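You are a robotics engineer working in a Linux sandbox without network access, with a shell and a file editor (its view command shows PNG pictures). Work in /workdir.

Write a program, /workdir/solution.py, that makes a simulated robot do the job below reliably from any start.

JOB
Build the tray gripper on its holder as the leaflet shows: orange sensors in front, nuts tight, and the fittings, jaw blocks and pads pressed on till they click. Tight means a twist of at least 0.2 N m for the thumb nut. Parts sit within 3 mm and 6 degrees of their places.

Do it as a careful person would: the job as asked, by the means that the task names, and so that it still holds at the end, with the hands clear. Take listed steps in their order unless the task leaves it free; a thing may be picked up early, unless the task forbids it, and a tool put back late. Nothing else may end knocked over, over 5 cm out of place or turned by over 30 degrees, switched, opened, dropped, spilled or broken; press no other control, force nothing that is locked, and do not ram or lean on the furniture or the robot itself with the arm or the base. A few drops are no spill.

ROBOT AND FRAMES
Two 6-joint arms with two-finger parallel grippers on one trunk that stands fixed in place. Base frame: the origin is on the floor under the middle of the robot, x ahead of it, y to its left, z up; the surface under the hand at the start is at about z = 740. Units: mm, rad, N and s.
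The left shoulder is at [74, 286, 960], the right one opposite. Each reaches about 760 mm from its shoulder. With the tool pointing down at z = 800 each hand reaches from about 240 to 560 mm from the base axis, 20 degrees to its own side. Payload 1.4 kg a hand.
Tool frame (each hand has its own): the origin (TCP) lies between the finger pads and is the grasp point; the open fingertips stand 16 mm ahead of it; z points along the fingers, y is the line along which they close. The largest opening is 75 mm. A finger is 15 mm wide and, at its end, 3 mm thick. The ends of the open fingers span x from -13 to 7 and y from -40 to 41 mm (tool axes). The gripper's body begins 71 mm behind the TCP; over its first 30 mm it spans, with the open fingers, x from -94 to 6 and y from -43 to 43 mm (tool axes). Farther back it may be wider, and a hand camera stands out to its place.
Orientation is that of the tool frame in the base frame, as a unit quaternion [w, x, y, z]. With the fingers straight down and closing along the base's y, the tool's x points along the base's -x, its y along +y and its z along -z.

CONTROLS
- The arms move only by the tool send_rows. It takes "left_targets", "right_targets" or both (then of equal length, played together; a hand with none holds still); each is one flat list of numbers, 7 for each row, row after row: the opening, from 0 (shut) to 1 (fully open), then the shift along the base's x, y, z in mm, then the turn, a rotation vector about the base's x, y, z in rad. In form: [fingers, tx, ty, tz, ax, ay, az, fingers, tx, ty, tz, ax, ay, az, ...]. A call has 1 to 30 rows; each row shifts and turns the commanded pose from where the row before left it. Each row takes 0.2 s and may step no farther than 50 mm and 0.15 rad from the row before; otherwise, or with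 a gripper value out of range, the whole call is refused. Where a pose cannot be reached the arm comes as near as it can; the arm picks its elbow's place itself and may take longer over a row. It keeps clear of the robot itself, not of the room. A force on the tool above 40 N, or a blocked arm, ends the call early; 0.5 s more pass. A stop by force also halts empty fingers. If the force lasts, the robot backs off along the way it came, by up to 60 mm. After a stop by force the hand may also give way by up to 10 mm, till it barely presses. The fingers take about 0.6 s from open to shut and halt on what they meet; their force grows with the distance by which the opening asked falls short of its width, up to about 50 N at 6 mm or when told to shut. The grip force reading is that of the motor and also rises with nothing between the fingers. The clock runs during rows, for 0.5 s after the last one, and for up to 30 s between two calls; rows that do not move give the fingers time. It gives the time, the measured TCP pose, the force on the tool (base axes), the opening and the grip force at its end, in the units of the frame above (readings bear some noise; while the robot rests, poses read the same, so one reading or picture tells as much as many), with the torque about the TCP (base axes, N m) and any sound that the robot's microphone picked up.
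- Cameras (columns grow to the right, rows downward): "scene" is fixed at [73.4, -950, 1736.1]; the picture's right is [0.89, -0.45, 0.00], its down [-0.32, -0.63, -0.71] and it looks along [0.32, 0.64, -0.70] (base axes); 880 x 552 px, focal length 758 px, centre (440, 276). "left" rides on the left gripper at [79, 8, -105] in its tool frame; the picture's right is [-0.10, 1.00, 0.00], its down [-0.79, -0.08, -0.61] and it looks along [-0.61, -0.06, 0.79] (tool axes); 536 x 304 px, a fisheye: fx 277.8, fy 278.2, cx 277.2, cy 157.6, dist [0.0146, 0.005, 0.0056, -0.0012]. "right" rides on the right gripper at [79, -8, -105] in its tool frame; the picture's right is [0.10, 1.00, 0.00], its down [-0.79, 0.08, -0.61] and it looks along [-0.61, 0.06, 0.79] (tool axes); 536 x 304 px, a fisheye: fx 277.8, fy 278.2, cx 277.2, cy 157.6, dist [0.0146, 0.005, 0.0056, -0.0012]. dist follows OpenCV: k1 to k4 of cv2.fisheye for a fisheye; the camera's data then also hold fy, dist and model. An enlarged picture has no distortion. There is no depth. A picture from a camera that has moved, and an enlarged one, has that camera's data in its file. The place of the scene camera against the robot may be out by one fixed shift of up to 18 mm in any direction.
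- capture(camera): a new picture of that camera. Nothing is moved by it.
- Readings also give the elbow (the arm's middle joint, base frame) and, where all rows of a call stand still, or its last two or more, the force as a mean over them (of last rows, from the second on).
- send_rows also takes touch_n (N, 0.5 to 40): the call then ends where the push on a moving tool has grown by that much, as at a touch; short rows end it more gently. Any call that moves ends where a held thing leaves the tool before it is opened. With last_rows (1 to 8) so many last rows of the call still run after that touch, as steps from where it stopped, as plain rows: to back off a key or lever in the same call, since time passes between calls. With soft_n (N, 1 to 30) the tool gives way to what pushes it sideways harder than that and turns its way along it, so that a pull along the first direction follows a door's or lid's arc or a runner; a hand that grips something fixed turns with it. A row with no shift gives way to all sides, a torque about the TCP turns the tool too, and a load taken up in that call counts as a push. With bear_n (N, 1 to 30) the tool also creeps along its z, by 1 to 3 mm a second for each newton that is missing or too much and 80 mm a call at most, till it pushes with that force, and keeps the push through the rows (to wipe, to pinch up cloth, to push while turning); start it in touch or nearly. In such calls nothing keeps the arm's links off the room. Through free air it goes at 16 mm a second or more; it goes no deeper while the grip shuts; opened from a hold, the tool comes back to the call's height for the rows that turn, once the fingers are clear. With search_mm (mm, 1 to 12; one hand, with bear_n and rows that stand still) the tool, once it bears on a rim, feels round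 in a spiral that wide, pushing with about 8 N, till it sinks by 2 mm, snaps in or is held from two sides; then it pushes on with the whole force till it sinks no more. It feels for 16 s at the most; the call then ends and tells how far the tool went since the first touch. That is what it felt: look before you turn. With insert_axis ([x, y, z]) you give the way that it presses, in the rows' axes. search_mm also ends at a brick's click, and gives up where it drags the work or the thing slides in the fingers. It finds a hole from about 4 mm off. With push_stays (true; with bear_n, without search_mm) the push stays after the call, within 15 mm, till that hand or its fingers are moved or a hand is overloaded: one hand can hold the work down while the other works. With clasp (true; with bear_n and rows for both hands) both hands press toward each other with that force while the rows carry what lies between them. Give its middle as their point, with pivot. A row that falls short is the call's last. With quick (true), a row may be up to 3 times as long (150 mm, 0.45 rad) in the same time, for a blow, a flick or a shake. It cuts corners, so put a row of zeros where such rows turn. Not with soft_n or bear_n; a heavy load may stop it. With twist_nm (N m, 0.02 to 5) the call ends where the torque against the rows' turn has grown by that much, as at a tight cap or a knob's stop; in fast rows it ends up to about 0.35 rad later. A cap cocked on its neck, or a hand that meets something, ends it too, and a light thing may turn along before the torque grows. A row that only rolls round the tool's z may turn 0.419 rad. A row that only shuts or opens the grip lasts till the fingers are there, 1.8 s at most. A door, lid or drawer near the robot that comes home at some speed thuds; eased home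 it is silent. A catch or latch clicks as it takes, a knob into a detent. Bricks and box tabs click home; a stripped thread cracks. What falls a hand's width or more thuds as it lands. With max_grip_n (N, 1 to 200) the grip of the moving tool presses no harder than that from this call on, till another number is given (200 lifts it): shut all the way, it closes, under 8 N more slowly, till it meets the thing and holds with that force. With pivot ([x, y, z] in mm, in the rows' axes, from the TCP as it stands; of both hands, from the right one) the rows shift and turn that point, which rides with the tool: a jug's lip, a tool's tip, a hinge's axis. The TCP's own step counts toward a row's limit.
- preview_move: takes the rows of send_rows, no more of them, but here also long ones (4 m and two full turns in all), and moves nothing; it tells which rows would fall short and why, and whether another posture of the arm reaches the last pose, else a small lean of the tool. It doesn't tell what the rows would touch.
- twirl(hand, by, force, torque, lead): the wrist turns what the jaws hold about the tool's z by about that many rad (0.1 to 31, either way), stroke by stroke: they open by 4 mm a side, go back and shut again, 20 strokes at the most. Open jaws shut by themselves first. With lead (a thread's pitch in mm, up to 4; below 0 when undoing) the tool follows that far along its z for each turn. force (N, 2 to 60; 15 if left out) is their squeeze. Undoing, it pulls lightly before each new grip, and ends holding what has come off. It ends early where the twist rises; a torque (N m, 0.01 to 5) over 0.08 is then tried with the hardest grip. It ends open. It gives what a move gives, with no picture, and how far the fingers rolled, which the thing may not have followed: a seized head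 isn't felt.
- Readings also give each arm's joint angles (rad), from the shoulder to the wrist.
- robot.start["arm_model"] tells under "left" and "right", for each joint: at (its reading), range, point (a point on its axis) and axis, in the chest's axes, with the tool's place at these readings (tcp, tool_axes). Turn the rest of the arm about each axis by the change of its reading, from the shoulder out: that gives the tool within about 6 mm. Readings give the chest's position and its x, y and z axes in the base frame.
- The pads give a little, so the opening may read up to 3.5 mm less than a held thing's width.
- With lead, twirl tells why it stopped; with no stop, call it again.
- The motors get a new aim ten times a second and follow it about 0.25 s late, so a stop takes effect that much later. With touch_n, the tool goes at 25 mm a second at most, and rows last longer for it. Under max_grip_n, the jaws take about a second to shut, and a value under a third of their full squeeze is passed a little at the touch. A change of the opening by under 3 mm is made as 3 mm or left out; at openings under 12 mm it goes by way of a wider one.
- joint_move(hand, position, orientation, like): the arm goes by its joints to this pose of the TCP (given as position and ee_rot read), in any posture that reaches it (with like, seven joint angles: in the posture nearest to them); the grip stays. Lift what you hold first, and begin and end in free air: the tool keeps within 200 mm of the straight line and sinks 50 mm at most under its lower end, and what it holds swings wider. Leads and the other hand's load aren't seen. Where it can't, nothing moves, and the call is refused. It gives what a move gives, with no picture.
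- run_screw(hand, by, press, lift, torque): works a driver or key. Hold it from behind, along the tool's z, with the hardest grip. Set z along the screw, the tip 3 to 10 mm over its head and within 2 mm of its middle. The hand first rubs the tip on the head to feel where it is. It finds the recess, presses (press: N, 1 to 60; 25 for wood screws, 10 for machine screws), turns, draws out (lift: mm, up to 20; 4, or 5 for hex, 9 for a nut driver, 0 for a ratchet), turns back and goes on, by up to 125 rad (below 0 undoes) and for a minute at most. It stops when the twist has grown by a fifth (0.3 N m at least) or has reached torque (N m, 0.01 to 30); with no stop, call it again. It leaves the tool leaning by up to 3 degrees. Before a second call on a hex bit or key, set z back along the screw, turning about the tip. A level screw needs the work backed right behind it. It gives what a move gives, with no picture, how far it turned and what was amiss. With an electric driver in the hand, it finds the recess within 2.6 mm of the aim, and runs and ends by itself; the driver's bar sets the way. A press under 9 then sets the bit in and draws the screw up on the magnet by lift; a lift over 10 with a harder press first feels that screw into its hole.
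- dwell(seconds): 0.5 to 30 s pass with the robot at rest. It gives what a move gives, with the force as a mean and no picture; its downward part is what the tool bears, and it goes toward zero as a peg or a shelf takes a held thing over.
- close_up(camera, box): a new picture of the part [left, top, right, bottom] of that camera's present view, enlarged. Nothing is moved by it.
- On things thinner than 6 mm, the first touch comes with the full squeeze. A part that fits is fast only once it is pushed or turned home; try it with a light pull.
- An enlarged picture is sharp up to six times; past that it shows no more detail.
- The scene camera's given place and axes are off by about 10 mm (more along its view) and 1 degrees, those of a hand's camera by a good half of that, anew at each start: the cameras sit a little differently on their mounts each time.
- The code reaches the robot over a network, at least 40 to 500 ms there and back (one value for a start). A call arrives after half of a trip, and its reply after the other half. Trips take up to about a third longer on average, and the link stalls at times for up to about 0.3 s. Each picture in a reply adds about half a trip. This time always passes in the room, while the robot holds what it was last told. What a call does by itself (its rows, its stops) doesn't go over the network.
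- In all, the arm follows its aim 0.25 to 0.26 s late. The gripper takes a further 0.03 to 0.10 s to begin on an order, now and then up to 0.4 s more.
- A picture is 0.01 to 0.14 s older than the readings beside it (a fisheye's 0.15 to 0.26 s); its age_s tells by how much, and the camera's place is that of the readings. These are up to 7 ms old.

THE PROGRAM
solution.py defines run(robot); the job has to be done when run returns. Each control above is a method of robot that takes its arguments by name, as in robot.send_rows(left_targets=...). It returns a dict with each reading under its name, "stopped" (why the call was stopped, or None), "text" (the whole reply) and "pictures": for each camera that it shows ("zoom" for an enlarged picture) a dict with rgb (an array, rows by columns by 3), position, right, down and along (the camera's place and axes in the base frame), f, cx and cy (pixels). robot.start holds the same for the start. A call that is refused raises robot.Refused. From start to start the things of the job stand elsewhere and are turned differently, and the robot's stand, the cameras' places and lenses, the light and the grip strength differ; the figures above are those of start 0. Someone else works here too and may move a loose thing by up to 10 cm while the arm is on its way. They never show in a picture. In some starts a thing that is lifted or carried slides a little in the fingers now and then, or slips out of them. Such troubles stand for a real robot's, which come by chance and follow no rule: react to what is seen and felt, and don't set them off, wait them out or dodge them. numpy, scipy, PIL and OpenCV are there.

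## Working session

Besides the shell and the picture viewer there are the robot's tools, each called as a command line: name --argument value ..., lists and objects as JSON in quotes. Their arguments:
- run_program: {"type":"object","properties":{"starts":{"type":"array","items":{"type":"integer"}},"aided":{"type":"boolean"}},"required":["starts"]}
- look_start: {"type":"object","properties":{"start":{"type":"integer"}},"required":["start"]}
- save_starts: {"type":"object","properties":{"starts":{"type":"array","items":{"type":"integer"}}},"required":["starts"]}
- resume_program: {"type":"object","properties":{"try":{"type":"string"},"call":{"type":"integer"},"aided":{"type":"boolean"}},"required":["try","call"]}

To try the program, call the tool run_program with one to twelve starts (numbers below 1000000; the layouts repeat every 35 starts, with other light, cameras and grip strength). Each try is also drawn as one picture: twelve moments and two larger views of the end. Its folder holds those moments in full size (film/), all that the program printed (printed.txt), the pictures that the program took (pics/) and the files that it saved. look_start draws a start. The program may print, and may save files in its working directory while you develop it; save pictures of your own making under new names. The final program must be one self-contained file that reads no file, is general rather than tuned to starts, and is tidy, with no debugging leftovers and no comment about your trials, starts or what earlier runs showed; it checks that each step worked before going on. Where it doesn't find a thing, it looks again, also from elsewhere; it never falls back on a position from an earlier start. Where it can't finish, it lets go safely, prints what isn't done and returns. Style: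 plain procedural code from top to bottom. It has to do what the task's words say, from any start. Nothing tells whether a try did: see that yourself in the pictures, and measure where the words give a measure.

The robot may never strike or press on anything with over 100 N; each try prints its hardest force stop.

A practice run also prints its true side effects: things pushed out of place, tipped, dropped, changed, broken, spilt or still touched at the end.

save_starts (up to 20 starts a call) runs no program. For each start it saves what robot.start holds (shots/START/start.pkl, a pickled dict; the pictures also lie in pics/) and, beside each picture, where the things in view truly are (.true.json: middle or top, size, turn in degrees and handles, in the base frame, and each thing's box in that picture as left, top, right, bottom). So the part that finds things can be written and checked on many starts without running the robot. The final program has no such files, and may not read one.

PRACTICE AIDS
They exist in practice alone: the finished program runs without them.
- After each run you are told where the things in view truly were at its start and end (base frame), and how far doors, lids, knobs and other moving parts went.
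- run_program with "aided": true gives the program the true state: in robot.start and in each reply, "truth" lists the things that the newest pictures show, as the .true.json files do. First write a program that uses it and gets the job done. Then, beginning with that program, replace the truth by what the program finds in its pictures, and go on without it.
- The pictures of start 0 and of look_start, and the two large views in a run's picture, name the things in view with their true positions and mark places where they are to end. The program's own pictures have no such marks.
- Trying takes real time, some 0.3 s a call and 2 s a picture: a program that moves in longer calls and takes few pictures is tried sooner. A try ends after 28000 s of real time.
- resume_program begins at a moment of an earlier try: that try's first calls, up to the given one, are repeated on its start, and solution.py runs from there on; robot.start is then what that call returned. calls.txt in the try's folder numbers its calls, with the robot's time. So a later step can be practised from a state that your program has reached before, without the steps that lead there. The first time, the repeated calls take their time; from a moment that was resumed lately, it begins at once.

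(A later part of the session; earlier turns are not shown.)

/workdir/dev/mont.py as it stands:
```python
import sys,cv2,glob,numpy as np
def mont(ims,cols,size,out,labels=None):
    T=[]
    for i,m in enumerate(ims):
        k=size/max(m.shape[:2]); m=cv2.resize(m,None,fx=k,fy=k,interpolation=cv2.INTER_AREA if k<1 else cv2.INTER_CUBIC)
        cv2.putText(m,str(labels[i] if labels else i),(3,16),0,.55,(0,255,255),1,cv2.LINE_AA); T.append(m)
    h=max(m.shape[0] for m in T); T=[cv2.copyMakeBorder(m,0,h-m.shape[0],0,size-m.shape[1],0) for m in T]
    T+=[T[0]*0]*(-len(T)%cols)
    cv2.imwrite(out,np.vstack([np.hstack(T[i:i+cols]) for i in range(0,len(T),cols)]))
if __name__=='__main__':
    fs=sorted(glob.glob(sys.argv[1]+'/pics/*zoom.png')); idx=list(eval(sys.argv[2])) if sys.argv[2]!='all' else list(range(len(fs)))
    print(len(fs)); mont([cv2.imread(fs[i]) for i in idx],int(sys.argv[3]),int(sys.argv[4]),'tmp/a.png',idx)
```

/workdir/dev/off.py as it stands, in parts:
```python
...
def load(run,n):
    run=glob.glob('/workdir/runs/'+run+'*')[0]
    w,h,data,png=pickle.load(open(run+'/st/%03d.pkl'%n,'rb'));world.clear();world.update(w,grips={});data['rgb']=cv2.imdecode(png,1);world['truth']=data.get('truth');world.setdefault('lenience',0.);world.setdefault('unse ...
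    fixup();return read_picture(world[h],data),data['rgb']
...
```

```bash
cd /workdir; cat src/80_work.py
```

```text
# ---------------------------------------------------------------------------------- taking and leaving parts

def still_there(pic, thing):
    """Takes in a close look at a part that is about to be gripped; looks for it anew if it is not as thought."""
    doubts = [play(thing, (4, 4, 1), 4)] if thing["on"] is None else [play(thing, 1, 1.5)]
    if observe(pic, thing, doubts + [play(thing, 3, 10)] * (thing["last"] is not None), edges=.5 if thing["on"] else max(.6 - 2 * world["lenience"], .5)):
        return True
    thing["misses"] += 1
    if thing["on"] is None or thing["misses"] > 2:
        before = pose(thing)
        forget(thing)
        recognise(pic, [thing["kind"]])
        if not thing["known"]:
            find_fallen(pic, thing, [before])
    return False


def hold(arm, thing, leg):
    """Takes in that the fingers have shut on a part, which centres it and squares it to their faces."""
    attach(thing, arm, leg["spin"])
    A = adjoint(leg["grip"])
    loosen(thing, A @ spread(np.zeros(3), (.25, 2, .25), (2.5, .6, 2.5)) @ A.T)
    B = adjoint(inverse(leg["grip"]))
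    correct_relation(thing, arm, inverse(leg["grip"]), B.T @ np.diag([0, .15 ** -2, 0, (.3 * DEG) ** -2, 0, (.3 * DEG) ** -2]) @ B)
    arm.update(holds=thing, width=leg["width"], slack=min(leg["slack"], 1))
    loosen(thing, play(thing, 8 * length(leg["skew"]), length(leg["skew"]) / 2 / DEG))


def back_off(arm):
    glide(arm, pose(arm) @ shift(-BACK_OFF * Z), rest=2)


def take(thing, leg):
    """Grips a part as planned and lifts it free. Tells whether the hand holds it."""
    arm, opening = leg["arm"], opening_for(leg["width"], leg["skew"])
    planned = pose(thing) @ leg["spin"] @ leg["grip"]
    if not travel(arm, planned @ shift(-BACK_OFF * Z), opening):
        return False
    pic = look_at(arm, np.vstack([corners_of(thing), pose(arm)[:3, 3]]), [thing])
    if not still_there(pic, thing) or thing["on"] is None and turn_over(pic, thing):
        return False
    tool = pose(thing) @ leg["spin"] @ leg["grip"]
    if length(tool[:3, 3] - planned[:3, 3]) > 2.5:
        if not np.isfinite(tool_costs(arm["name"], tool[None], opening, way_out_of(thing), bodies(but=[thing]), leg["slack"] + .5)[0]):
            return False
        glide(arm, tool @ shift(-.8 * BACK_OFF * Z))
    if (glide(arm, tool @ shift(-2 * Z), 10)["stopped"]
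            or not still_there(look_at(arm, np.vstack([corners_of(thing), pose(arm)[:3, 3]]), [thing]), thing)):
        back_off(arm)
        return False
    creep(arm, pose(thing) @ leg["spin"] @ leg["grip"], .8)
    if corners_of(thing)[:, 2].max() < TABLE + 9:
        push(arm, -5 * Z, 3, 1.5)
    way_out = way_out_of(thing)
    set_jaws(arm, 0)
    if not -4.5 < arm["gap"] - leg["width"] < 1.5 + 25 * length(leg["skew"]):
        set_jaws(arm, opening)
        back_off(arm)
        return False
    hold(arm, thing, leg)
    glide(arm, shift(way_out) @ pose(arm), 10, rest=0)
    check_load(arm, pose(arm)[:3, 3], arm)
    return arm["holds"] is thing


def let_go(arm, on=None):
    """Opens the fingers, and backs off the part that they held."""
    thing, arm["holds"] = arm["holds"], None
    attach(thing, on)
    set_jaws(arm, opening_for(arm["width"]))
    back_off(arm)


def nudge(thing):
    """Pushes a part that cannot be gripped to a better place, where it then has to be found. Tells whether there is a way to try."""
    choice, before = plan_nudge(thing, 1) or plan_nudge(thing, 2), middle(thing)
    if choice is None:
        return False
    arm, tool, way, place = choice
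    if travel(arm, shift(15 * Z) @ tool, 0) and still_there(look_at(arm, np.vstack([corners_of(thing), pose(arm)[:3, 3]]), [thing]), thing):
        tool = shift(middle(thing) - before) @ tool
        creep(arm, shift(4 * Z) @ tool, 1.)
        if corners_of(thing)[:, 2].max() < TABLE + 15 and push(arm, -14 * Z, 3, 2):
            send(arm, [shift(3 * Z) @ arm["read"]])
        else:
            creep(arm, tool, 1.)
        push(arm, way, 14, 5)
        glide(arm, shift(15 * Z - 4 * unit(way)) @ pose(arm))
        forget(thing)
        thing["last"] = place
    return True


def tool_for(arm, T):
    """The tool frames that bring the held part to T."""
    return T @ inverse(relation(arm["holds"], arm)[0])


def leaving_costs(arm, places, way_out):
    """What it costs to leave the held part, as it now sits in the fingers, at these frames."""
    return tool_costs(arm["name"], tool_for(arm, places), opening_for(arm["width"]), way_out, bodies(but=[arm["holds"]]), arm["slack"] + 1)


def slips(arm):
    """The covariances of a short slide of the held part between the fingers, and of a long one downward."""
    A, down = adjoint(inverse(relation(arm["holds"], arm)[0])), np.r_[pose(arm)[2, :3] * [1, 0, 1], 0, 0, 0]
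    short = spread(np.zeros(3), (2.5, .1, 2.5), (.3, 6, .3))
    return [A @ covariance @ A.T for covariance in (short, 2 * short + 100 * np.outer(down, down))]


def check_load(arm, points, viewer, trusted=False):
    """Lets an arm's camera look at the held part and at these points near it. Tells whether the part showed."""
    thing, eye = arm["holds"], pose(viewer["camera"])[:3, 3]
    if thing is None or viewer is not arm and hidden(eye, corners_of(thing), bodies([thing]) + [(hand_shape(arm["gap"]), pose(arm))]).mean() > .8:
        return False
    pic = look_at(viewer, np.vstack([corners_of(thing), corners_of(thing) - 10 * Z, points]), least=70 if viewer is arm else 45)
    loosen(thing, slips(arm)[0] / 150)
    return observe(pic, thing, [] if trusted else slips(arm))


def set_down(arm, target):
    """Sets the held part down on the table at that frame. Tells whether it did."""
    thing = arm["holds"]
    if not (travel(arm, tool_for(arm, shift(30 * Z) @ target)) or arm["holds"] and travel(arm, tool_for(arm, shift(20 * Z) @ target))):
        return False
    check_load(arm, target[:3, 3], arm)
    if arm["holds"] is None or not np.isfinite(leaving_costs(arm, target[None], 20 * Z)[0]):
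        return False
    glide(arm, tool_for(arm, shift(4 * Z) @ target), 10, rest=0)
    if arm["holds"]:
        push(arm, -9 * Z, 4, 2.5)
    if arm["holds"] is None:
        return False
    let_go(arm)
    put(thing, None, resting(thing["kind"], target, *middle(thing)[:2]), np.eye(6))
    put(thing, None, pose(thing), play(thing, (2, 2, .3), (.3, .3, 2)))
    return True


def put_away(arm):
    """Sets the held part down wherever it can; if need be in any attitude, and from a little above. Tells whether the hand is empty."""
    thing = arm["holds"]
    kind, spots = thing["kind"], free_spots(thing)
    ways = LAYOVERS[kind] + [(rest, 12) for rest in KINDS[kind]["rests"]]
    ways += [(about(Y, tilt * DEG) @ relation(thing, arm)[0], 20) for tilt in (175, 155)]
    places = np.array([resting(kind, about(Z, yaw * DEG) @ rest, *spot) for rest, _ in ways for spot in spots for yaw in range(0, 360, 30)])
    spins = spins_of(kind)[::2 if KINDS[kind]["sides"] > 2 else 1]
    prices = np.repeat([price for _, price in ways], len(places) // len(ways) * len(spins)) + 0.
    places = (places[:, None] @ spins).reshape(-1, 4, 4)
    for height in (0, 0, 0, 6, 6, 14):
        costs = leaving_costs(arm, shift(height * Z) @ places, 30 * Z) + prices
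        best = costs.argmin()
        if np.isfinite(costs[best]) and set_down(arm, shift(height * Z) @ places[best]) or arm["holds"] is None:
            break
        prices += 4 * (length(places[:, :2, 3] - places[best, :2, 3]) < 60)
    return arm["holds"] is None


# ---------------------------------------------------------------------------------- putting parts in

def mouth_of(step):
    """Points round the place at which a part enters its seat."""
    return apply(seat_of(step), np.array([[-12, -12, 0], [12, 12, 0]]) + KINDS[step["kind"]]["travel"] * Z)


def look_at_mouth(arm, step):
    """Lets an arm's camera look at the part that it holds and at its seat. Tells whether the part showed.
    A plate is loose in its slot, so it may have tilted since it was last seen."""
    if step["under"] != "plate":
        return check_load(arm, mouth_of(step), arm)
    loosen(step["on"], spread(np.zeros(3), 0, (1, 0, 0)))
    return check_load(arm, np.vstack([mouth_of(step), apply(seat_of(step), [[-32, 0, -35], [32, 0, -35]])]), arm)


def height_over(step, thing):
    """How far a part still has to go into its seat."""
    return (inverse(seat_of(step)) @ pose(thing))[2, 3]


def off_axis(step, thing):
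    return length((inverse(seat_of(step)) @ pose(thing))[:2, 3])


def clicked(step):
    return step["kind"] in CLICKING and world["clicks"] > step["clicks"]


def bring(arm, step):
    """Takes the held part to its seat and looks at both from two sides. Gives the spin that it is to go in with, or None."""
    spins = spins_of(step["kind"], True)
    for _ in range(2):
        if arm["holds"] is None:
            return None
        turned = angle_between(pose(arm["holds"]), seat_of(step) @ spins)
        costs = leaving_costs(arm, seat_of(step) @ spins, way_to(step)) + .3 * turned
        if not np.isfinite(costs.min()):
            return None
        place = seat_of(step) @ spins[costs.argmin()]
        beyond = next((b for b in (26, 19) if np.isfinite(leaving_costs(arm, place[None], way_to(step, b))[0])), 12)
        if not travel(arm, tool_for(arm, shift(way_to(step, beyond)) @ place)):
            return None
        seen = look_at_mouth(arm, step)
        if ((check_load(arm, mouth_of(step), other_arm(arm), seen) or seen)
                and np.isfinite(leaving_costs(arm, (seat_of(step) @ spins[costs.argmin()])[None], way_to(step))[0])):
            return spins[costs.argmin()]
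    return None


def aim(arm, step, spin):
    """Sets the held part close before the mouth of its seat, and takes its bearings there."""
    thing, depth = arm["holds"], KINDS[step["kind"]]["travel"]
    if height_over(step, thing) < depth + 14 or miss(arm, tool_for(arm, seat_of(step) @ shift(height_over(step, thing) * Z) @ spin))[0] > 4:
        glide(arm, tool_for(arm, shift(way_to(step, 10)) @ seat_of(step) @ spin))
    if arm["holds"]:
        glide(arm, tool_for(arm, shift(way_to(step, 3.5)) @ seat_of(step) @ spin))
        look_at_mouth(arm, step)


def push_in(arm, step, force):
    """Pushes the held part along its seat's axis. Gives how far it still has to go."""
    thing = arm["holds"]
    if thing is None:
        return np.inf
    push(arm, -seat_of(step)[:3, 2] * (height_over(step, thing) + 4 + 1.2 * force), force, 3 if force < 10 else 4.5)
    shake(arm, 0, force / 20)
    return height_over(step, thing)


def lean_in(arm, step, force, ahead=0., wiggle=0.):
    """Presses the held part along its seat's axis. Gives how far it still has to go."""
    if arm["holds"]:
        lean(arm, -force * seat_of(step)[:3, 2], pose(arm["holds"])[:3, 3], ahead, wiggle)
    return height_over(step, arm["holds"]) if arm["holds"] else np.inf


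def find_mouth(arm, step, spin):
    """Tries the held part at the mouth of its seat and then round it, with a new look each time. Tells whether it went in."""
    depth, around = KINDS[step["kind"]]["travel"], about(Z, np.r_[0, 2, 4, 1, 3, 5] * np.pi / 3)[:, :3, 0]
    for aside in [0 * X, 0 * X, *(around * ((2.4, 1.2, 0) if step["kind"] == "pad" else 1.7))]:
        if arm["holds"] and height_over(step, arm["holds"]) < depth + 1.5:
            glide(arm, shift(way_to(step, 3.5 - height_over(step, arm["holds"]))) @ pose(arm))
            look_at_mouth(arm, step)
        if arm["holds"] is None:
            return False
        creep(arm, tool_for(arm, seat_of(step) @ shift(aside + (depth + 2) * Z) @ spin), .6, relation(arm["holds"], arm)[0][:3, 3])
        if lean_in(arm, step, 6, 4, 4) < depth - 3.2:
            return True
    return False


def slide_in(arm, step):
    """Slides the held part into its seat as far as it goes lightly, and eases it where it sticks. Tells whether it got there."""
    deep_enough, stalls = KINDS[step["kind"]].get("resists", 0) + 1.8, 0
    height = push_in(arm, step, 6)
    while arm["holds"] and height > deep_enough and stalls < 3 and not clicked(step):
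        if stalls == 1:
            send(arm, rest=2, bear_n=9, search_mm=8, insert_axis=(-seat_of(step)[:3, 2]).tolist())
        else:
            lean_in(arm, step, 10 + 2 * stalls, wiggle=3)
        before, height = height, push_in(arm, step, 6)
        stalls += height > before - 2
    return arm["holds"] is not None and (height <= deep_enough and off_axis(step, arm["holds"]) < 8 or clicked(step))


def look_at_seat(arm, thing, step, views=0, edges=.5):
    """Looks at a part that is on its seat; if need be also with the other camera, and from more places. Tells whether it showed."""
    doubts = [spread(np.zeros(3), (.8, .8, high), 3) for high in (4, KINDS[step["kind"]]["travel"] / 2)]
    doubts, been = [without_spin(step["kind"], doubt) for doubt in doubts], [pose(arm["camera"])[:3, 3]]
    for i in range(2 + views):
        viewer = (arm, other_arm(arm))[i] if i < 2 else go_and_see(corners_of(thing), been, [thing])
        if viewer and observe(look_at(viewer, corners_of(thing), [thing], 70 if i == 0 else 45), thing, doubts[:1 + (i > 1)], edges=edges):
            return height_over(step, thing) > -3
    return False


def find_on_seat(arm, thing, step, spin=np.eye(4), edges=.5):
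    """Looks how a part that was let go sits on its seat, and forgets its place if it is not there. Tells whether it is."""
    depth = np.clip(height_over(step, thing), 0, KINDS[step["kind"]].get("thread", 0))
    sigma = spread(np.zeros(3), (.25, .25, .5), KINDS[step["kind"]].get("play", (1, 1, .6)))
    put(thing, step["on"], step["seat"] @ shift(depth * Z) @ spin, without_spin(step["kind"], sigma))
    if not (look_at_seat(arm, thing, step, 3, edges) or clicked(step)):
        forget(thing)
    elif step["kind"] != "nut":
        attach(thing, step["on"], inverse(spin))
    return thing["known"]


def nut_strokes(thing, step):
    """The best arm to turn a nut with, and the tool's frames in the seat's from the start to the end of a stroke."""
    grips, costs = grips_of("nut"), station_costs(thing, seat_of(step), 8 * Z, True)
    totals = np.cumsum([np.roll(costs, k, axis=-1) for k in range(14)], axis=0)
    counts = np.arange(14)[:, None, None, None]
    costs = totals / (counts + 1) + grips["costs"][:, None] + 50 / (counts + 1e-3)
    count, hand, grip, first = np.unravel_index(costs[2:].argmin(), costs[2:].shape)
    if not np.isfinite(costs[2:].min()):
        return None, None
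    angles = (first - np.linspace(0, count + 2, 2 * count + 5)) * 15 * DEG
    return world[HANDS[hand]], about(Z, angles) @ grips["frames"][grip]


def nut_readings(arm, step, tools, height):
    return [reading_for(arm, seat_of(step) @ shift(height * Z) @ T) for T in tools]


def run_down(arm, step, tools, height, press):
    """Turns a nut down by quick strokes, by up to two turns and not all the way."""
    gain = (len(tools) - 1) * 7.5 / 360 * PITCH
    tools = tools[np.linspace(0, len(tools) - 1, (len(tools) + 1) // 3 + 1).round().astype(int)]
    for _ in range(int(np.clip(height - .4, gain, 2.2 * PITCH) / gain + 1e-6)):
        turning = [arm["read"]] + nut_readings(arm, step, tools[1:], height - press)
        height -= gain
        back = nut_readings(arm, step, tools[-2::-1], height)
        if send(arm, turning + turning[-1:] * 2 + back, shut=range(len(turning) + 1), quick=True)["stopped"]:
            set_jaws(arm, 75 * arm["opening"])
            break


def twist_home(arm, step, tools, height):
    """Turns a nut on by slow strokes. Tells whether it resisted twice in a row."""
    opening, stops = arm["opening"] * 75, 0
    for _ in range(int(100 / len(tools)) + 2):
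        set_jaws(arm, 0)
        stopped = send(arm, nut_readings(arm, step, tools[1::1], height), twist_nm=.3 + .1 * (stops > 0))["stopped"]
        stops = stops + 1 if stopped and "torque" in stopped else 0
        set_jaws(arm, opening)
        here = np.argmin([miss(arm, seat_of(step) @ T)[1] for T in tools])
        height = max(height - here * 7.5 / 360 * PITCH, 0)
        send(arm, nut_readings(arm, step, [*tools[here:0:-2], tools[0]], height), quick=True)
        if stops == 2:
            return True
    return False


def tighten(thing, step):
    """Screws down a nut that is on its stud. Tells whether it is tight."""
    arm, tools = nut_strokes(thing, step)
    if arm is None or not travel(arm, seat_of(step) @ shift(height_over(step, thing) * Z) @ tools[0] @ shift(-BACK_OFF * Z), 39):
        return False
    before, tight = np.inf, False
    for _ in range(10):
        loosen(thing, spread(np.zeros(3), (.1, .1, 1), (.2, .2, 15)))
        if not look_at_seat(arm, thing, step):
            break
        height = height_over(step, thing)
        if tight and height < .7:
            back_off(arm)
            return True
        creep(arm, seat_of(step) @ shift(height * Z) @ tools[0], 1.5)
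        if height > 1:
            run_down(arm, step, tools, height, 2 * (height > 4 and not .3 < before - height < 4))
        tight, before = height <= 1 and twist_home(arm, step, tools, height), height
    back_off(arm)
    return False


def press_on_top(thing, step, forces):
    """Presses on a part that is on its seat with the shut fingertips, ever harder till it clicks."""
    axis, top = seat_of(step)[:3, 2], SHAPES[step["kind"]]["high"][2]
    tools = fingertip_frames((top + 4) * Z)
    costs = np.array([tool_costs(hand, pose(thing) @ tools, 0., 12 * axis, bodies(but=[thing]), 1) + 6 * (1 + tools[:, 2, 2]) for hand in HANDS])
    hand, best = np.unravel_index(costs.argmin(), costs.shape)
    arm = world[HANDS[hand]]
    if not np.isfinite(costs.min()) or not travel(arm, shift(12 * axis) @ pose(thing) @ tools[best], 0):
        return
    observe(look_at(arm, corners_of(thing), [thing]), thing)
    creep(arm, pose(thing) @ tools[best], 1.)
    push(arm, -(height_over(step, thing) + 12) * axis, 5)
    for force in forces:
        if not clicked(step):
            lean(arm, -force * axis, apply(pose(thing), top * Z))
    glide(arm, shift(25 * axis) @ pose(thing) @ tools[best], rest=2)
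    find_on_seat(arm, thing, step)


def straighten(arm, step):
    """Sets a plate upright in its slot, by the pad that the hand has pressed onto it."""
    pad, plate, upright = arm["holds"], step["on"], pose(things("holder")[0]) @ step["place"]
    foot, tall = pose(plate)[:3, 3], step["seat"][2, 3]
    tilt = about(upright[:3, 0], (inverse(upright) @ pose(pad))[1, 3] / tall)
    creep(arm, shift(foot) @ tilt @ shift(-foot) @ pose(arm), .6)
    loosen(plate, spread(np.zeros(3), 0, (3, 0, 0)))
    if arm["holds"]:
        aside = relation(pad, plate)[0][:3, 3] * Y
        correct_relation(pad, plate, shift(-aside) @ relation(pad, plate)[0], np.diag([0, 10., 0, 0, 0, 0]))


def install(arm, step):
    """Puts the held part into its seat and lets go. Tells whether it is there."""
    thing, tip, step["clicks"] = arm["holds"], relation(arm["holds"], arm)[0][:3, 3], world["clicks"]
    for _ in range(3):
        spin = bring(arm, step) if arm["holds"] else None
        if spin is None:
            break
        aim(arm, step, spin)
        find_mouth(arm, step, spin)
        if slide_in(arm, step):
            for force in PRESSES if step["kind"] in CLICKING else ():
                if not clicked(step):
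                    lean_in(arm, step, force)
            if arm["holds"] and step["kind"] == "pad":
                straighten(arm, step)
            if arm["holds"]:
                let_go(arm, step["on"])
                return find_on_seat(arm, thing, step, spin)
        if arm["holds"]:
            glide(arm, shift(way_to(step, 14 - height_over(step, thing))) @ pose(arm), 8)
    if arm["holds"] or length(apply(pose(arm), tip) - mouth_of(step).mean(0)) > 20 + KINDS[step["kind"]]["travel"]:
        return False
    set_jaws(arm, opening_for(arm["width"]))
    back_off(arm)
    put(thing, step["on"], step["seat"] @ shift(KINDS[step["kind"]].get("thread", 0) * Z), np.eye(6))
    return find_on_seat(arm, thing, step, edges=.65)


def make_fast(thing, step):
    """Tightens a nut, or presses on a part that is not yet home. Tells whether all is well with the part."""
    if step["kind"] == "nut":
        return tighten(thing, step) or thing["known"] and tighten(thing, step)
    for tries in range(3):
        if clicked(step) if step["kind"] in CLICKING else thing["known"] and height_over(step, thing) < 2.1:
            return True
        if tries < 2 and thing["known"] and height_over(step, thing) < KINDS[step["kind"]]["travel"] - 2:
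            press_on_top(thing, step, PRESSES[1:] if step["kind"] in CLICKING else PRESSES[:1])
    return False
```

```bash
cd /workdir; cat src/90_run.py; cat dev/hook.py; cat dev/ed.py
```

```text
# ---------------------------------------------------------------------------------- the job

def begin(robot):
    """Sets up the estimate from the first readings and pictures."""
    world.clear()
    world.update(robot=robot, x=np.zeros(0), P=np.zeros((0, 0)), random=np.random.default_rng(0), pictures=0, clicks=0, grips={},
                 lenience=0., green=np.zeros(len(TABLE_GRID)),
                 unseen=np.where((np.abs(TABLE_GRID[:, 1]) < 520) & (TABLE_GRID[:, 0] < 740), 1, .1))
    world.update({hand: new_arm(hand) for hand in HANDS})
    note(robot.start)
    for hand in HANDS:
        arm, data = world[hand], robot.start["pictures"][hand]
        arm.update(camera=new_thing("camera"), lens=lens_of(data))
        put(arm["camera"], arm, inverse(arm["read"]) @ camera_frame(data), spread(np.zeros(3), (4, 4, 8), .65))
    world["things"] = [new_thing(kind) for kind in FIXTURES + tuple(step[0] for step in STEPS)]
    world["steps"] = [{"kind": kind, "place": place, "under": under, "part": None} for kind, place, under in STEPS]
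    for hand in HANDS:
        pic = read_picture(world[hand], robot.start["pictures"][hand])
        observe_fingers(pic)
        take_bearings(pic)
        recognise(pic, FIXTURES)
        note_table(pic)


def take_a_leg(step, thing, leg):
    """Takes a part to its seat, or a leg of its way there. Tells whether that went as planned."""
    if not take(thing, leg):
        return False
    if not leg["final"]:
        return set_down(leg["arm"], leg["target"])
    if install(leg["arm"], step) and make_fast(thing, step):
        step["part"], thing["done"] = thing, True
    return thing["done"]


def fit_part(step):
    """Brings a part to its seat, and tries again in other ways after a mishap. Tells whether it sits there."""
    kind, grips = step["kind"], grips_of(step["kind"])
    shunned, mishaps, world["lenience"] = np.zeros((2, len(grips["frames"]))), 0, 0.
    for _ in range(24):
        seek([kind], 20)
        choice = next_leg(step, shunned)
        loose = [t for t in candidates(kind) if t["on"] is None]
        if choice is None and not loose:
            return False
        if choice is None or mishaps >= 3 and choice[0]["on"] is None:
            mishaps = 0
            if not nudge(choice[0] if choice else loose[0]):
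                forget(choice[0] if choice else loose[0])
            continue
        thing, leg = choice
        worked = take_a_leg(step, thing, leg)
        if step["part"] or leg["arm"]["holds"] and not put_away(leg["arm"]):
            break
        if not worked:
            mishaps += leg["slack"] > 0
            world["lenience"] = min(world["lenience"] + .015, .1)
            shunned[HANDS.index(leg["arm"]["name"])] += 1.5 * (grips["frames"][:, :3, 2] @ leg["grip"][:3, 2] > .97)
    return step["part"] is not None


def build():
    """Goes through the leaflet's steps for as long as they succeed."""
    survey()
    for step in world["steps"] if things("holder") and len(things(*KIT)) == len(KIT) else ():
        if step["part"] is None:
            below = [s for s in world["steps"] if s["kind"] == step["under"]]
            under = min(below, key=lambda s: length(s["place"][:3, 3] - step["place"][:3, 3]), default=None)
            step["on"] = under["part"] if under else things("holder")[0]
            step["seat"] = inverse(under["place"]) @ step["place"] if under else step["place"]
            if not fit_part(step):
                break


def finish():
    """Puts down whatever is still held, takes the hands clear and says what is not done."""
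    for arm in (world[hand] for hand in HANDS):
        if arm["holds"]:
            put_away(arm)
        if not arm["parked"] and not travel(arm, None):
            back_off(arm)
    undone = [step["kind"] for step in world["steps"] if step["part"] is None]
    print("Not in place: " + ", ".join(undone) if undone else "The tray gripper is built.")


def run(robot):
    begin(robot)
    try:
        build()
    except robot.Refused as refusal:
        print("The robot refused a move:", refusal)
    finish()
# ---- dev hook
import os,pickle,time,json,traceback,sys
NAMES={'adapter plate':'adapter','gripper head':'head','dowel pin':'dowel','finger plate':'plate','lock pin':'pin','tray sensor':'sensor','rubber buffer':'buffer','thumb nut':'nut','air fitting':'fitting','jaw block':'jaw','finger pad':'pad'}
np.set_printoptions(precision=2,suppress=True,linewidth=200)
D=dict(calls=0,t0=time.time(),pic=None,key=None,truth={},clock=0,depth=0,n=0)
_log=open('log.txt','w',buffering=1)
def L(*a): print(f"{time.time()-D['t0']:6.1f} c{D['calls']}"+' '*(1+D['depth']),*a,file=_log)
def _key(r): return 'k%.1f_%d_%d'%(r['clock'],sum(r['left_position'])*10,sum(r['right_position'])*10)
def _nearest(r):
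    import glob
    fs=sorted(glob.glob('/workdir/snaps/k*.pkl'),key=os.path.getmtime)[::-1];best=None
    for f in fs:
        c,a,b=map(float,os.path.basename(f)[1:-4].split('_'))
        if abs(a-sum(r['left_position'])*10)<60 and abs(b-sum(r['right_position'])*10)<60:
            w=pickle.load(open(f,'rb'));d=sum(length(w[h]['read'][:3,3]-r[h+'_position']) for h in HANDS)+abs(c-r['clock'])/100
            if best is None or d<best[0]: best=(d,f,w)
    L('RESUME',best[:2]);return best[2]
def overlay(pic,rgb):
    im=cv2.convertScaleAbs(np.asarray(rgb)[...,::-1].copy(),alpha=1.25)
    for t in things()+[pic['arm']]:
        body=pic['hand'] if t['kind']=='hand' else SHAPES[t['kind']]
        C=relation(t,pic['arm']['camera'])[0]
        if not inside(pic,project(pic,apply(C,body['edges'][::3,:3]))).any(): continue
        p,d,_=in_view(pic,body,C,bodies(but=[t]))
        col=(0,0,255) if t.get('seen')==pic['no'] else (0,255,255)
        for a in project(pic,apply(C,p)): cv2.circle(im,tuple(int(v) for v in a*16),14,col,-1,cv2.LINE_AA,4)
    return im
def flush():
    if D['pic'] is not None:
        pic,rgb,n=D['pic'];D['pic']=None;os.makedirs('ov',exist_ok=True)
        cv2.imwrite('ov/%03d.jpg'%n,overlay(pic,rgb),[1,88])
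def desc(T): return f"{T[:3,3].round(1)} yaw{np.arctan2(T[1,0],T[0,0])/DEG:.1f} tilt{np.arccos(np.clip(T[2,2],-1,1))/DEG:.1f}"
class Rob:
    def __init__(s,r): s.r=r;s.start=r.start;s.Refused=r.Refused
    def __getattr__(s,name):
        def f(**k):
            flush();r=D['via'](s.r,name,k) if 'via' in D else getattr(s.r,name)(**k);D['calls']+=1
            if 'pictures' in r and r['pictures']: D['shown']=r.get('truth')
            for t in r.get('truth') or []: D['truth'].setdefault(NAMES.get(t['name'],t['name']),{})[tuple(t.get('centre',()))]=t
            D['last']=r
            if 'clock' in r:
                D['key']=_key(r);D['keycall']=D['calls'];D['clock']=r['clock']
                h=k.get('hand') or ('left' if 'left_targets' in k else 'right');rows=np.reshape(k.get(h+'_targets',np.zeros(7)),(-1,7))
                opt={a:(np.round(b,2).tolist() if isinstance(b,list) else b) for a,b in k.items() if 'targets' not in a}
                known=('left','right','clock','chest','stopped','text','pictures','truth')
                extra={a:b for a,b in r.items() if not a.startswith(known)}
                L(name[:5],h[0],f"n{len(rows)} o{rows[0,0]*75:.0f}",rows[:,1:4].sum(0).round(1),opt or '','->',f"t{r['clock']:.1f}",r[h+'_position'],'F',r[h+'_force'],'T',r[h+'_torque'],'gap',r[h+'_finger_gap'],r[h+'_gripper_force'],(r['stopped'] or '').replace('; the commanded pose is now the measured one',' [reset]').replace("the force on the tool changed by as much as was asked; the commanded pose now lies on the row's line, as far along as the tool got",'TOUCH').replace('stopped in ','').replace(' (right hand)','').replace(' (left hand)',''),extra or '')
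                tx=[l for l in r['text'].split('\n') if l.strip() and not l.startswith(('left','right','clock','chest','stopped'))]
                tx+=[l for l in r['text'].split('\n') if 'since the first' in l and l not in tx]
                if tx: L('   TEXT',' | '.join(tx)[:700])
            elif 'heard' in r['text']: L('   TEXT',r['text'][:300])
            return r
        return f
_rp=read_picture
def read_picture(arm,data):
    flush();pic=_rp(arm,data);D['n']+=1;D['pic']=(pic,data['rgb'],D['n']);pic['no']=world['pictures'];L('PIC',D['n'],arm['name'][0],'fish' if 'dist' in pic else 'zoom f%.0f'%pic['f'][0])
    if os.path.exists('/workdir/dev/KEEP'):
        os.makedirs('st',exist_ok=True);pickle.dump((_state(),arm['name'],{**{k:v for k,v in data.items() if k!='rgb'},'truth':D.get('shown')},cv2.imencode('.png',np.asarray(data['rgb']))[1]),open('st/%03d.pkl'%D['n'],'wb'))
    return pic
_tf=try_fit
def try_fit(pic,thing,*extra):
    f=_tf(pic,thing,*extra)
    if f:
        C=relation(thing,pic['arm']['camera'])[0];m=SHAPES[thing['kind']]['middle'];d=pose(pic['arm']['camera'])[:3,:3]@(apply(f['C'],m)-apply(C,m))
        L('   fit',thing['kind'],('wide' if extra[0]==thing['at'] else 'wobble') if extra else '',f"n{f['count']} e{f['edges']:.2f} c{f['colours']:.2f} s{f['surprise']:.1f} r{f['reach']:.0f}",d.round(1),f"{length(turn_vector(C[:3,:3].T@f['C'][:3,:3]))/DEG:.1f}deg")
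    return f
def _state():
    w={k:v for k,v in world.items() if k not in('robot','grips')};w['P']=w['P'].copy();return w
def _short(a):
    if isinstance(a,dict): return a.get('name') or a.get('kind') or ('leg' if 'grip' in a else 'pic')
    if isinstance(a,np.ndarray): return desc(a) if a.shape==(4,4) else a.round(2) if a.size<7 else 'arr'
    return round(a,2) if isinstance(a,float) else a if isinstance(a,(int,str,bool,type(None),np.bool_)) else type(a).__name__
def trace(name,snap=False,after=None):
    g=globals()
    if name not in g: return
    f=g[name]
    def w(*a,**k):
        if snap and D['key']:
            os.makedirs('/workdir/snaps',exist_ok=True);pickle.dump(_state(),open(f"/workdir/snaps/{D['key']}.pkl",'wb'));L('SNAP call',D['keycall'])
        L('>',name,*[_short(x) for x in a]);D['depth']+=1
        try: r=f(*a,**k)
        finally: D['depth']-=1
        L('<',name,_short(r),after(r,*a) if after else '');return r
    g[name]=w
trace('settle',after=lambda r,p,t,f:f"{desc(pose(t))} mid {middle(t).round(1)} n{f['count']} e{f['edges']:.2f} c{f['colours']:.2f} sc{f['scale']:.2f}")
for _n in('survey','travel','take','set_down','install','tighten','twist_home','put_away','slide_in','find_mouth','bring','press_on_top','check_load','go_and_see','make_fast','nudge','straighten','inspect_for'): trace(_n)
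trace('find_fallen',after=lambda r,p,t,s:f"{desc(pose(t))} mid {middle(t).round(1)} on {t['on'] and t['on']['kind']}" if r else '')
trace('push_in',after=lambda r,arm,step,f:desc(inverse(seat_of(step))@pose(arm['holds'])) if arm['holds'] else '')
trace('lean_in',after=lambda r,arm,step,*f:desc(inverse(seat_of(step))@pose(arm['holds'])) if arm['holds'] else '')
trace('find_on_seat',after=lambda r,arm,t,step,*a:desc(inverse(seat_of(step))@pose(t)))
trace('forget')
trace('look_at_seat',after=lambda r,arm,t,step,*d:desc(inverse(seat_of(step))@pose(t)))
trace('fit_part',True)
def tdesc(T): return f"t{np.degrees(np.arccos(np.clip(-T[2,2],-1,1)))*(1 if T[2,0]<=0.01 else -1):.0f}s{np.degrees(np.arcsin(np.clip(abs(T[2,1]),0,1))):.0f}"
def _leg(t,r): return f"{middle(t).round()} cost{r['cost']:.1f} {r['arm']['name']} w{r['width']} sl{r['slack']} sk{r['skew'][0]/DEG:.0f},{r['skew'][1]/DEG:.0f} {tdesc(pose(t)@r['spin']@r['grip'])}>{tdesc(r['target']@r['grip'])} "+('final' if r['final'] else desc(r['target']))
trace('next_leg',after=lambda r,*a:_leg(*r) if r else '')
def report():
    for t in things():
        tr=D['truth'].get(t['kind']);m=middle(t)
        if tr:
            c=min(tr,key=lambda c:length(m-c));L('TRUTH',t['kind'],desc(pose(t)),'err',(m-c).round(1),'true',c,tr[c].get('yaw'),tr[c].get('tilt'))
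        else: L('EST',t['kind'],desc(pose(t)))
    L('missing',missing());print('missing',missing())
def main(): build();finish()
def run(robot):
    rob=Rob(robot)
    try:
        if robot.start.get('clock',0)>0:
            world.clear();world.update(_nearest(robot.start),robot=rob,grips={});note(robot.start);D['key']=_key(robot.start);D['keycall']=0
        else: begin(rob)
        main()
    except Exception: L(traceback.format_exc());print(traceback.format_exc()[-900:])
    flush();report();print('real %.0f s, clock %.0f, calls %d, pics %d'%(time.time()-D['t0'],D['clock'],D['calls'],D['n']))
def sub(f,a,b):
    f='/workdir/src/'+f if '/' not in f else f
    s=open(f).read();assert s.count(a)==1,(f,s.count(a),a);open(f,'w').write(s.replace(a,b))
def func(f,name,new):
    "replace a top-level function"
    import re
    f='/workdir/src/'+f if '/' not in f else f
    s=open(f).read();m=re.search(r'^def '+name+r'\(.*?(?=^\S|\Z)',s,re.S|re.M);assert m,name
    m=re.search(r'^def '+name+r'\([^\n]*\n(?:(?:[ \t][^\n]*)?\n)*',s,re.M)
    open(f,'w').write(s[:m.start()]+(new.strip('\n')+'\n\n\n' if new.strip() else '')+s[m.end():])
```

```bash
cd /workdir; grep -l "leant" runs/*/log.txt | while read f; do echo $f $(grep -c leant $f); done; cat dev/lg.sh; W=210 dev/lg.sh 024_start19 778 788 | grep -v "fit \|PIC" | cut -c1-330 | head -50
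```

```text
runs/023_start11/log.txt 10
runs/024_start19/log.txt 10
#!/bin/bash
# dev/lg.sh RUN [from-call to-call]  : compact log
f=$(ls -d /workdir/runs/$1*|head -1)/log.txt
awk -v a=${2:-0} -v b=${3:-99999} '{c=substr($2,2)+0; if(c>=a&&c<=b)print}' $f | grep -v -E "TRUTH|EST |travel True|> travel|> plan|> settle|TEXT stops so far|> lean_in|> push_in|> check_load|check_load True" | sed "s/ \+/ /g; s/\[ /[/g; s/{'stops so far[^}]*}//; s/^ \?[0-9.]* //; s/send_ //; s/ T \[[^]]*\]//" | cut -c1-${W:-240}
c778 r n2 o24 [0.5 -0.1 -3.8] -> t1249.7 [538.0, -240.8, 776.8] F [-1.3, 0.3, -0.5] gap 23.8 0.0 
c779 r n2 o24 [-0.4 0.5 1.3] -> t1250.7 [536.6, -240.0, 776.7] F [1.3, 0.0, -0.9] gap 23.8 0.0 
c780 r n1 o0 [0. 0. 0.] -> t1251.7 [536.8, -239.7, 777.2] F [2.2, 0.5, -0.6] gap 12.5 56.0 
c781 r n4 o0 [0. -38.4 -1.3] -> t1253.1 [537.6, -277.9, 775.5] F [-1.9, 1.1, 0.6] gap 12.5 56.0 
c782 < take True 
c782 > set_down right [382.3 67.2 747. ] yaw-40.0 tilt90.0
c783 r n29 o0 [-132.5 339.3 17.2] -> t1259.7 [407.7, 47.0, 800.3] F [-0.3, -4.1, 1.3] gap 12.5 55.6 {'the right forearm leant on something, up to 27 N': '', 'stops so far': '3, the hardest at 43 N'}
c783 TEXT the right forearm leant on something, up to 27 N | stops so far: 3, the hardest at 43 N
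c784 r n4 o0 [-2.7 15.2 -6.5] -> t1261.1 [404.9, 48.2, 800.0] F [-0.4, -8.5, 2.7] gap 12.5 56.2 {'the right forearm leant on something, up to 46 N': '', 'hardest press of base, trunk or arm so far': '46 N', 'st
c784 TEXT the right forearm leant on something, up to 46 N | hardest press of base, trunk or arm so far: 46 N | stops so far: 3, the hardest at 43 N
c784 < travel False 
c785 r n4 o0 [0.2 14.3 -16.2] -> t1262.0 [407.0, 41.0, 803.8] F [1.6, -1.0, 1.5] gap 12.5 56.0 row 2: the arm was blocked (forearm on something outside) [reset] {'the right forearm leant on something, up to 47 
c785 TEXT the right forearm leant on something, up to 47 N | hardest press of base, trunk or arm so far: 47 N | stops so far: 4, the hardest at 43 N
c786 r n5 o0 [-1.1 20.8 -19.3] -> t1263.6 [409.3, 49.6, 796.3] F [-1.3, -6.7, 3.6] gap 12.5 56.2 {'the right forearm leant on something, up to 45 N': '', 'hardest press of base, trunk or arm so far': '47 N', 's
c786 TEXT the right forearm leant on something, up to 45 N | hardest press of base, trunk or arm so far: 47 N | stops so far: 4, the hardest at 43 N
c786 < travel False 
c786 < set_down False 
c786 > put_away right
c786 > set_down right [405.8 -377.8 747. ] yaw60.0 tilt90.0
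c787 r n27 o0 [16.2 -393.4 -9.3] -> t1269.7 [419.2, -325.1, 772.1] F [-0.1, -0.9, 0.3] gap 12.5 56.0 {'the right forearm leant on something, up to 45 N': '', 'hardest press of base, trunk or arm so far': '47 N'
c787 TEXT the right forearm leant on something, up to 45 N | hardest press of base, trunk or arm so far: 47 N | stops so far: 4, the hardest at 43 N
c788 r n4 o0 [6.3 -19.6 14.9] -> t1271.1 [425.0, -343.6, 785.4] F [-1.1, -0.5, -0.9] gap 12.5 56.1 {'hardest press of base, trunk or arm so far': '47 N', 'stops so far': '4, the hardest at 43 N'}
c788 TEXT hardest press of base, trunk or arm so far: 47 N | stops so far: 4, the hardest at 43 N
```

```bash
cd /workdir; cat dev/off.py; cat dev/sm.py
```

```text
# offline: load the state saved at a picture.  from off import *; pic,rgb=load('007_start0',14)
import sys,glob,pickle,os,time
sys.path.insert(0,'/workdir/dev')
import sol
from sol import *
from mont import mont
np.set_printoptions(precision=2,suppress=True,linewidth=200)
def desc(T): return f"{T[:3,3].round(1)} yaw{np.arctan2(T[1,0],T[0,0])/DEG:.1f} tilt{np.arccos(np.clip(T[2,2],-1,1))/DEG:.1f}"
def fixup():
    for h in HANDS:
        if 'mount' not in world[h]: world[h]['mount']=new_errors(np.zeros(6),1e-10*np.eye(6))
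def load(run,n):
    run=glob.glob('/workdir/runs/'+run+'*')[0]
    w,h,data,png=pickle.load(open(run+'/st/%03d.pkl'%n,'rb'));world.clear();world.update(w,grips={});data['rgb']=cv2.imdecode(png,1);world['truth']=data.get('truth');world.setdefault('lenience',0.);world.setdefault('unseen',np.ones(len(TABLE_GRID)));[(t.setdefault('last',None),t.setdefault('misses',0)) for t in world['things']];world.setdefault('green',np.ones(len(TABLE_GRID)))
    fixup();return read_picture(world[h],data),data['rgb']
def overlay(pic,rgb,k=1,extra=(),only=None,gain=1.25):
    im=cv2.resize(cv2.convertScaleAbs(np.asarray(rgb)[...,::-1].copy(),alpha=gain),None,fx=k,fy=k,interpolation=cv2.INTER_CUBIC)
    L=[(pic['hand'] if t['kind']=='hand' else SHAPES[t['kind']],relation(t,pic['arm']['camera'])[0],bodies(but=[t]),(0,0,255) if t.get('seen')==world['pictures'] else (0,255,255)) for t in (things()+[pic['arm']] if only is None else only)]
    for body,C,bl,col in L+[(b,C,[],(255,0,255)) for b,C in extra]:
        p,d,_=in_view(pic,body,C,bl)
        for a in project(pic,apply(C,p)): cv2.circle(im,tuple(int(v) for v in ((a+.5)*k-.5)*16),14+4*k,col,-1,cv2.LINE_AA,4)
    return im
def fd(f): return None if not f else f"n{f['count']} e{f['edges']:.2f} c{f['colours']:.2f} s{f['surprise']:.1f} "+(f"pin{f['pinned']} m{f['merit']:.2f}" if 'merit' in f else '')
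def show(ims,cols,size,labels=None): mont(ims,cols,size,'/workdir/tmp/a.png',labels)
def topview(mark=None,tools=(),c=None,r=260,k=1.2):
    c=(middle(mark) if c is None else c)[:2];n=int(2*r*k);im=np.full((n,n,3),(120,150,110),np.uint8);px=lambda p:np.c_[(c[1]-p[:,1]+r)*k,(c[0]-p[:,0]+r)*k].astype(np.int32)
    S=[(apply(pose(t),s),t is mark) for t in things() for s in SHAPES[t['kind']]['solids']]
    for p,m in sorted(S,key=lambda s:s[0][:,2].max()):
        h=cv2.convexHull(px(p));v=int(min(255,60+(p[:,2].max()-TABLE)*1.6));cv2.fillConvexPoly(im,h,(0,0,255) if m else (v,v,v));cv2.polylines(im,[h],True,(0,0,0))
    for T,g in tools:
        for s in hand_shape(g)['solids']: cv2.polylines(im,[cv2.convexHull(px(apply(T,s)))],True,(255,0,0))
    for h in HANDS: cv2.circle(im,tuple(int(v) for v in px(BASE[h][None])[0]),int(490*k),(0,255,255))
    return im
# one line per step: python3 dev/sm.py RUN... 
import sys,glob,re
for run in sys.argv[1:]:
  for d in sorted(glob.glob('/workdir/runs/'+run.rstrip('/')+('' if run.endswith('/') else '*'))):
    print('==',d.split('/')[-1]);out='';t0=0;pic=0;bad=False;kind=''
    for l in open(d+'/log.txt'):
        w=l.split()
        if len(w)<4 or not w[1].startswith('c'):
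            if 'Error' in l: out+=' !!'+l.strip()
            continue
        if 'DROPPED' in l: out+=' ***DROP';continue
        if w[2]=='PIC': pic=w[3]
        if 'heard' in l and w[2].startswith('send'): out+=' <'+re.search(r"'heard': '([^']*)",l).group(1)+'>'
        if 'heard' in l and w[2]=='TEXT' and 'heard: snap' not in l: out+=' <T '+l.split('heard')[1][:25].strip()+'>'
        if 'search_mm' in l: out+=' FEEL'
        if w[2].startswith('send') and re.search(r'row \d+:|stopped',l) and 'TOUCH' not in l and 'search_mm' not in l and 'twist_nm' not in l: out+=' STOP('+w[1]+' '+l.split('gap')[1][10:70].strip()+')'
        if w[2]=='>':
            if w[3]=='fit_part': kind=w[4];t0=float(w[0]);out=f'{w[4]} {w[1]} p{pic}:'
            if w[3] in('forget','put_away','press_on_top','go_and_see','nudge'): out+=' '+w[3].upper()+('('+w[4]+' '+w[1]+')' if w[3]=='forget' else '')
        if w[2]=='<':
            f,r=w[3],w[4] if len(w)>4 else ''
            if f=='next_leg': out+=' NONE' if r=='None' else ' ['+re.sub(r'.*cost(\S+) (\w)\w* w\S+ sl(\S+) sk(\S+) (\S+) (final)?.*',lambda m:f"{m[2]} {m[5]}{' sl'+m[3] if m[3]!='0' else ''}{' sk'+m[4] if m[4] not in('0','-0') else ''}{'' if m[6] else ' LAY'}",l.strip())+']'
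            elif f=='lean_in': out+=' L'+r[:4]
            elif f=='push_in': out+=' p'+r[:4]
            elif f=='find_on_seat': out+=' @'+re.sub(r'\s+',' ',l.split(r,1)[1].strip()).replace('[ ','[').replace(' yaw',' y').replace(' tilt',' t')+('' if r=='True' else ' NOTSEEN')
            elif f=='settle' and kind: out+=' FOUND'
            elif f=='find_fallen': out+=' FALLEN' if r=='True' else ' -'
            elif f=='survey': print('survey',w[0],'p',pic,out);out=''
            elif f=='fit_part': print(out,'' if r=='True' else 'FAILED',f'{float(w[0])-t0:.0f}s');out=''
            elif r in('False','None') and f not in('forget','settle','press_on_top','fit_part','inspect_for','straighten'): out+=f' !{f}({w[1]})'
        if w[2]=='missing': print(out,l.split(None,2)[2].strip(),w[0]+'s')
```

```bash
cd /workdir; ls runs/024_start19/ | head -20; grep -n "PIC" runs/024_start19/log.txt | awk '{c=substr($3,2)+0; if(c>=776&&c<=792)print}' ; sed -n 780,790p runs/024_start19/calls.txt | cut -c1-250; grep -n "leant" runs/023_start11/log.txt | cut -c1-260
```

```text
calls.txt
film
film.png
log.txt
ov
pics
printed.txt
solution.py
st
780 1251.7 s send_rows
781 1253.1 s send_rows
782 1253.1 s close_up
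783 1259.7 s send_rows
784 1261.1 s send_rows
785 1262.0 s send_rows
786 1263.6 s send_rows
787 1269.7 s send_rows
788 1271.1 s send_rows
789 1271.2 s close_up
790 1272.5 s send_rows
2602:2248.9 c685    send_ r n3 o0 [ -0.1   1.  -27. ]  -> t1328.3 [381.1, -27.4, 780.3] F [-3.2, -1.5, 2.7] T [0.18, -0.28, 0.0] gap 15.0 56.1  {'the right forearm leant on something, up to 31 N': '', 'heard': 'pop', 'hardest press of base, trunk or arm so far
2603:2248.9 c685       TEXT the right forearm leant on something, up to 31 N | heard: pop | hardest press of base, trunk or arm so far: 31 N
2604:2254.9 c686    send_ r n4 o0 [ 0.  0. -9.] {'touch_n': 4} -> t1330.0 [394.7, -16.9, 777.2] F [-2.2, -1.6, 4.1] T [0.24, -0.29, -0.02] gap 15.0 55.9  {'the right forearm leant on something, up to 24 N': '', 'hardest press of base, trunk or arm so far': '31
2605:2254.9 c686       TEXT the right forearm leant on something, up to 24 N | hardest press of base, trunk or arm so far: 31 N
2606:2259.8 c687    send_ r n2 o0 [13.6 10.5  5.9]  -> t1331.3 [391.7, -18.5, 780.2] F [-10.2, -4.6, 9.1] T [0.45, -1.08, -0.27] gap 15.0 55.9  {'the right forearm leant on something, up to 26 N': '', 'hardest press of base, trunk or arm so far': '31 N'}
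2607:2259.8 c687       TEXT the right forearm leant on something, up to 26 N | hardest press of base, trunk or arm so far: 31 N
2608:2263.9 c688    send_ r n1 o26 [0. 0. 0.]  -> t1332.5 [388.3, -18.5, 780.5] F [-11.5, -5.2, 5.1] T [0.51, -0.91, -0.38] gap 25.2 0.1  {'the right forearm leant on something, up to 30 N': '', 'hardest press of base, trunk or arm so far': '31 N'}
2609:2263.9 c688       TEXT the right forearm leant on something, up to 30 N | hardest press of base, trunk or arm so far: 31 N
2610:2269.9 c689    send_ r n5 o26 [  0.8 -21.   36.1]  -> t1334.4 [374.9, -53.1, 800.0] F [0.3, -1.0, -0.9] T [-0.01, 0.01, 0.03] gap 25.8 0.0  {'the right forearm leant on something, up to 29 N': '', 'hardest press of base, trunk or arm so far': '31 N'}
2611:2269.9 c689       TEXT the right forearm leant on something, up to 29 N | hardest press of base, trunk or arm so far: 31 N
```

```bash
cd /workdir; awk '/PIC/{c=substr($2,2)+0; if(c>=776&&c<=792)print}' runs/024_start19/log.txt; awk '/PIC/{c=substr($2,2)+0; if(c>=680&&c<=692)print}' runs/023_start11/log.txt; grep -n "c783\|c784" runs/024_start19/log.txt | head -3 | cut -c1-100; python3 - <<'E'
import pickle
d=pickle.load(open('/workdir/shots/0/start.pkl','rb'))
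print(d.keys()); print(d['text'][:1500])
E
```

```text
2136.5 c777    PIC 223 r zoom f996
2144.9 c782     PIC 224 r zoom f996
2185.5 c789      PIC 225 r zoom f990
2226.5 c681     PIC 206 r zoom f1000
2244.1 c684     PIC 207 r zoom f999
2283.0 c692    PIC 208 l zoom f977
3169:2157.5 c783     send_ r n29 o0 [-132.5  339.3   17.2]  -> t1259.7 [407.7, 47.0, 800.3] F [-0.3,
3170:2157.5 c783        TEXT the right forearm leant on something, up to 27 N | stops so far: 3, the
3171:2161.9 c784     send_ r n4 o0 [-2.7 15.2 -6.5]  -> t1261.1 [404.9, 48.2, 800.0] F [-0.4, -8.5, 
dict_keys(['stopped', 'text', 'clock', 'left_position', 'left_ee_rot', 'left_force', 'left_torque', 'left_finger_gap', 'left_gripper_force', 'left_joint angles', 'left_elbow', 'right_position', 'right_ee_rot', 'right_force', 'right_torque', 'right_finger_gap', 'right_gripper_force', 'right_joint angles', 'right_elbow', 'chest position', 'chest axes', 'pictures', 'arm_model'])
clock: 0.0
left_position: [270.0, 45.0, 997.7]
left_ee_rot: [0.001, 0.001, 1.0, 0.001]
left_force: [0.4, 0.4, 0.6]
left_torque: [0.02, 0.06, 0.02]
left_finger_gap: 75.2
left_gripper_force: 0.2
left_joint angles: [0.789, 0.346, 0.0, 1.347, 1.449, 1.573, 0.787]
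left_elbow: [137.0, 222.0, 1208.0]
right_position: [319.4, -232.0, 997.7]
right_ee_rot: [0.0, -0.001, 1.0, 0.002]
right_force: [0.6, -0.1, -0.2]
right_torque: [-0.01, -0.03, -0.01]
right_finger_gap: 75.2
right_gripper_force: 0.1
right_joint angles: [0.218, 0.148, 0.0, 1.595, 1.398, 1.567, 0.216]
right_elbow: [117.9, -287.0, 1221.0]
chest position: [0.0, 0.0, 959.9]
chest axes: [[1.0, 0.0, 0.0], [0.0, 1.0, 0.0], [0.0, 0.0, 1.0]]
```

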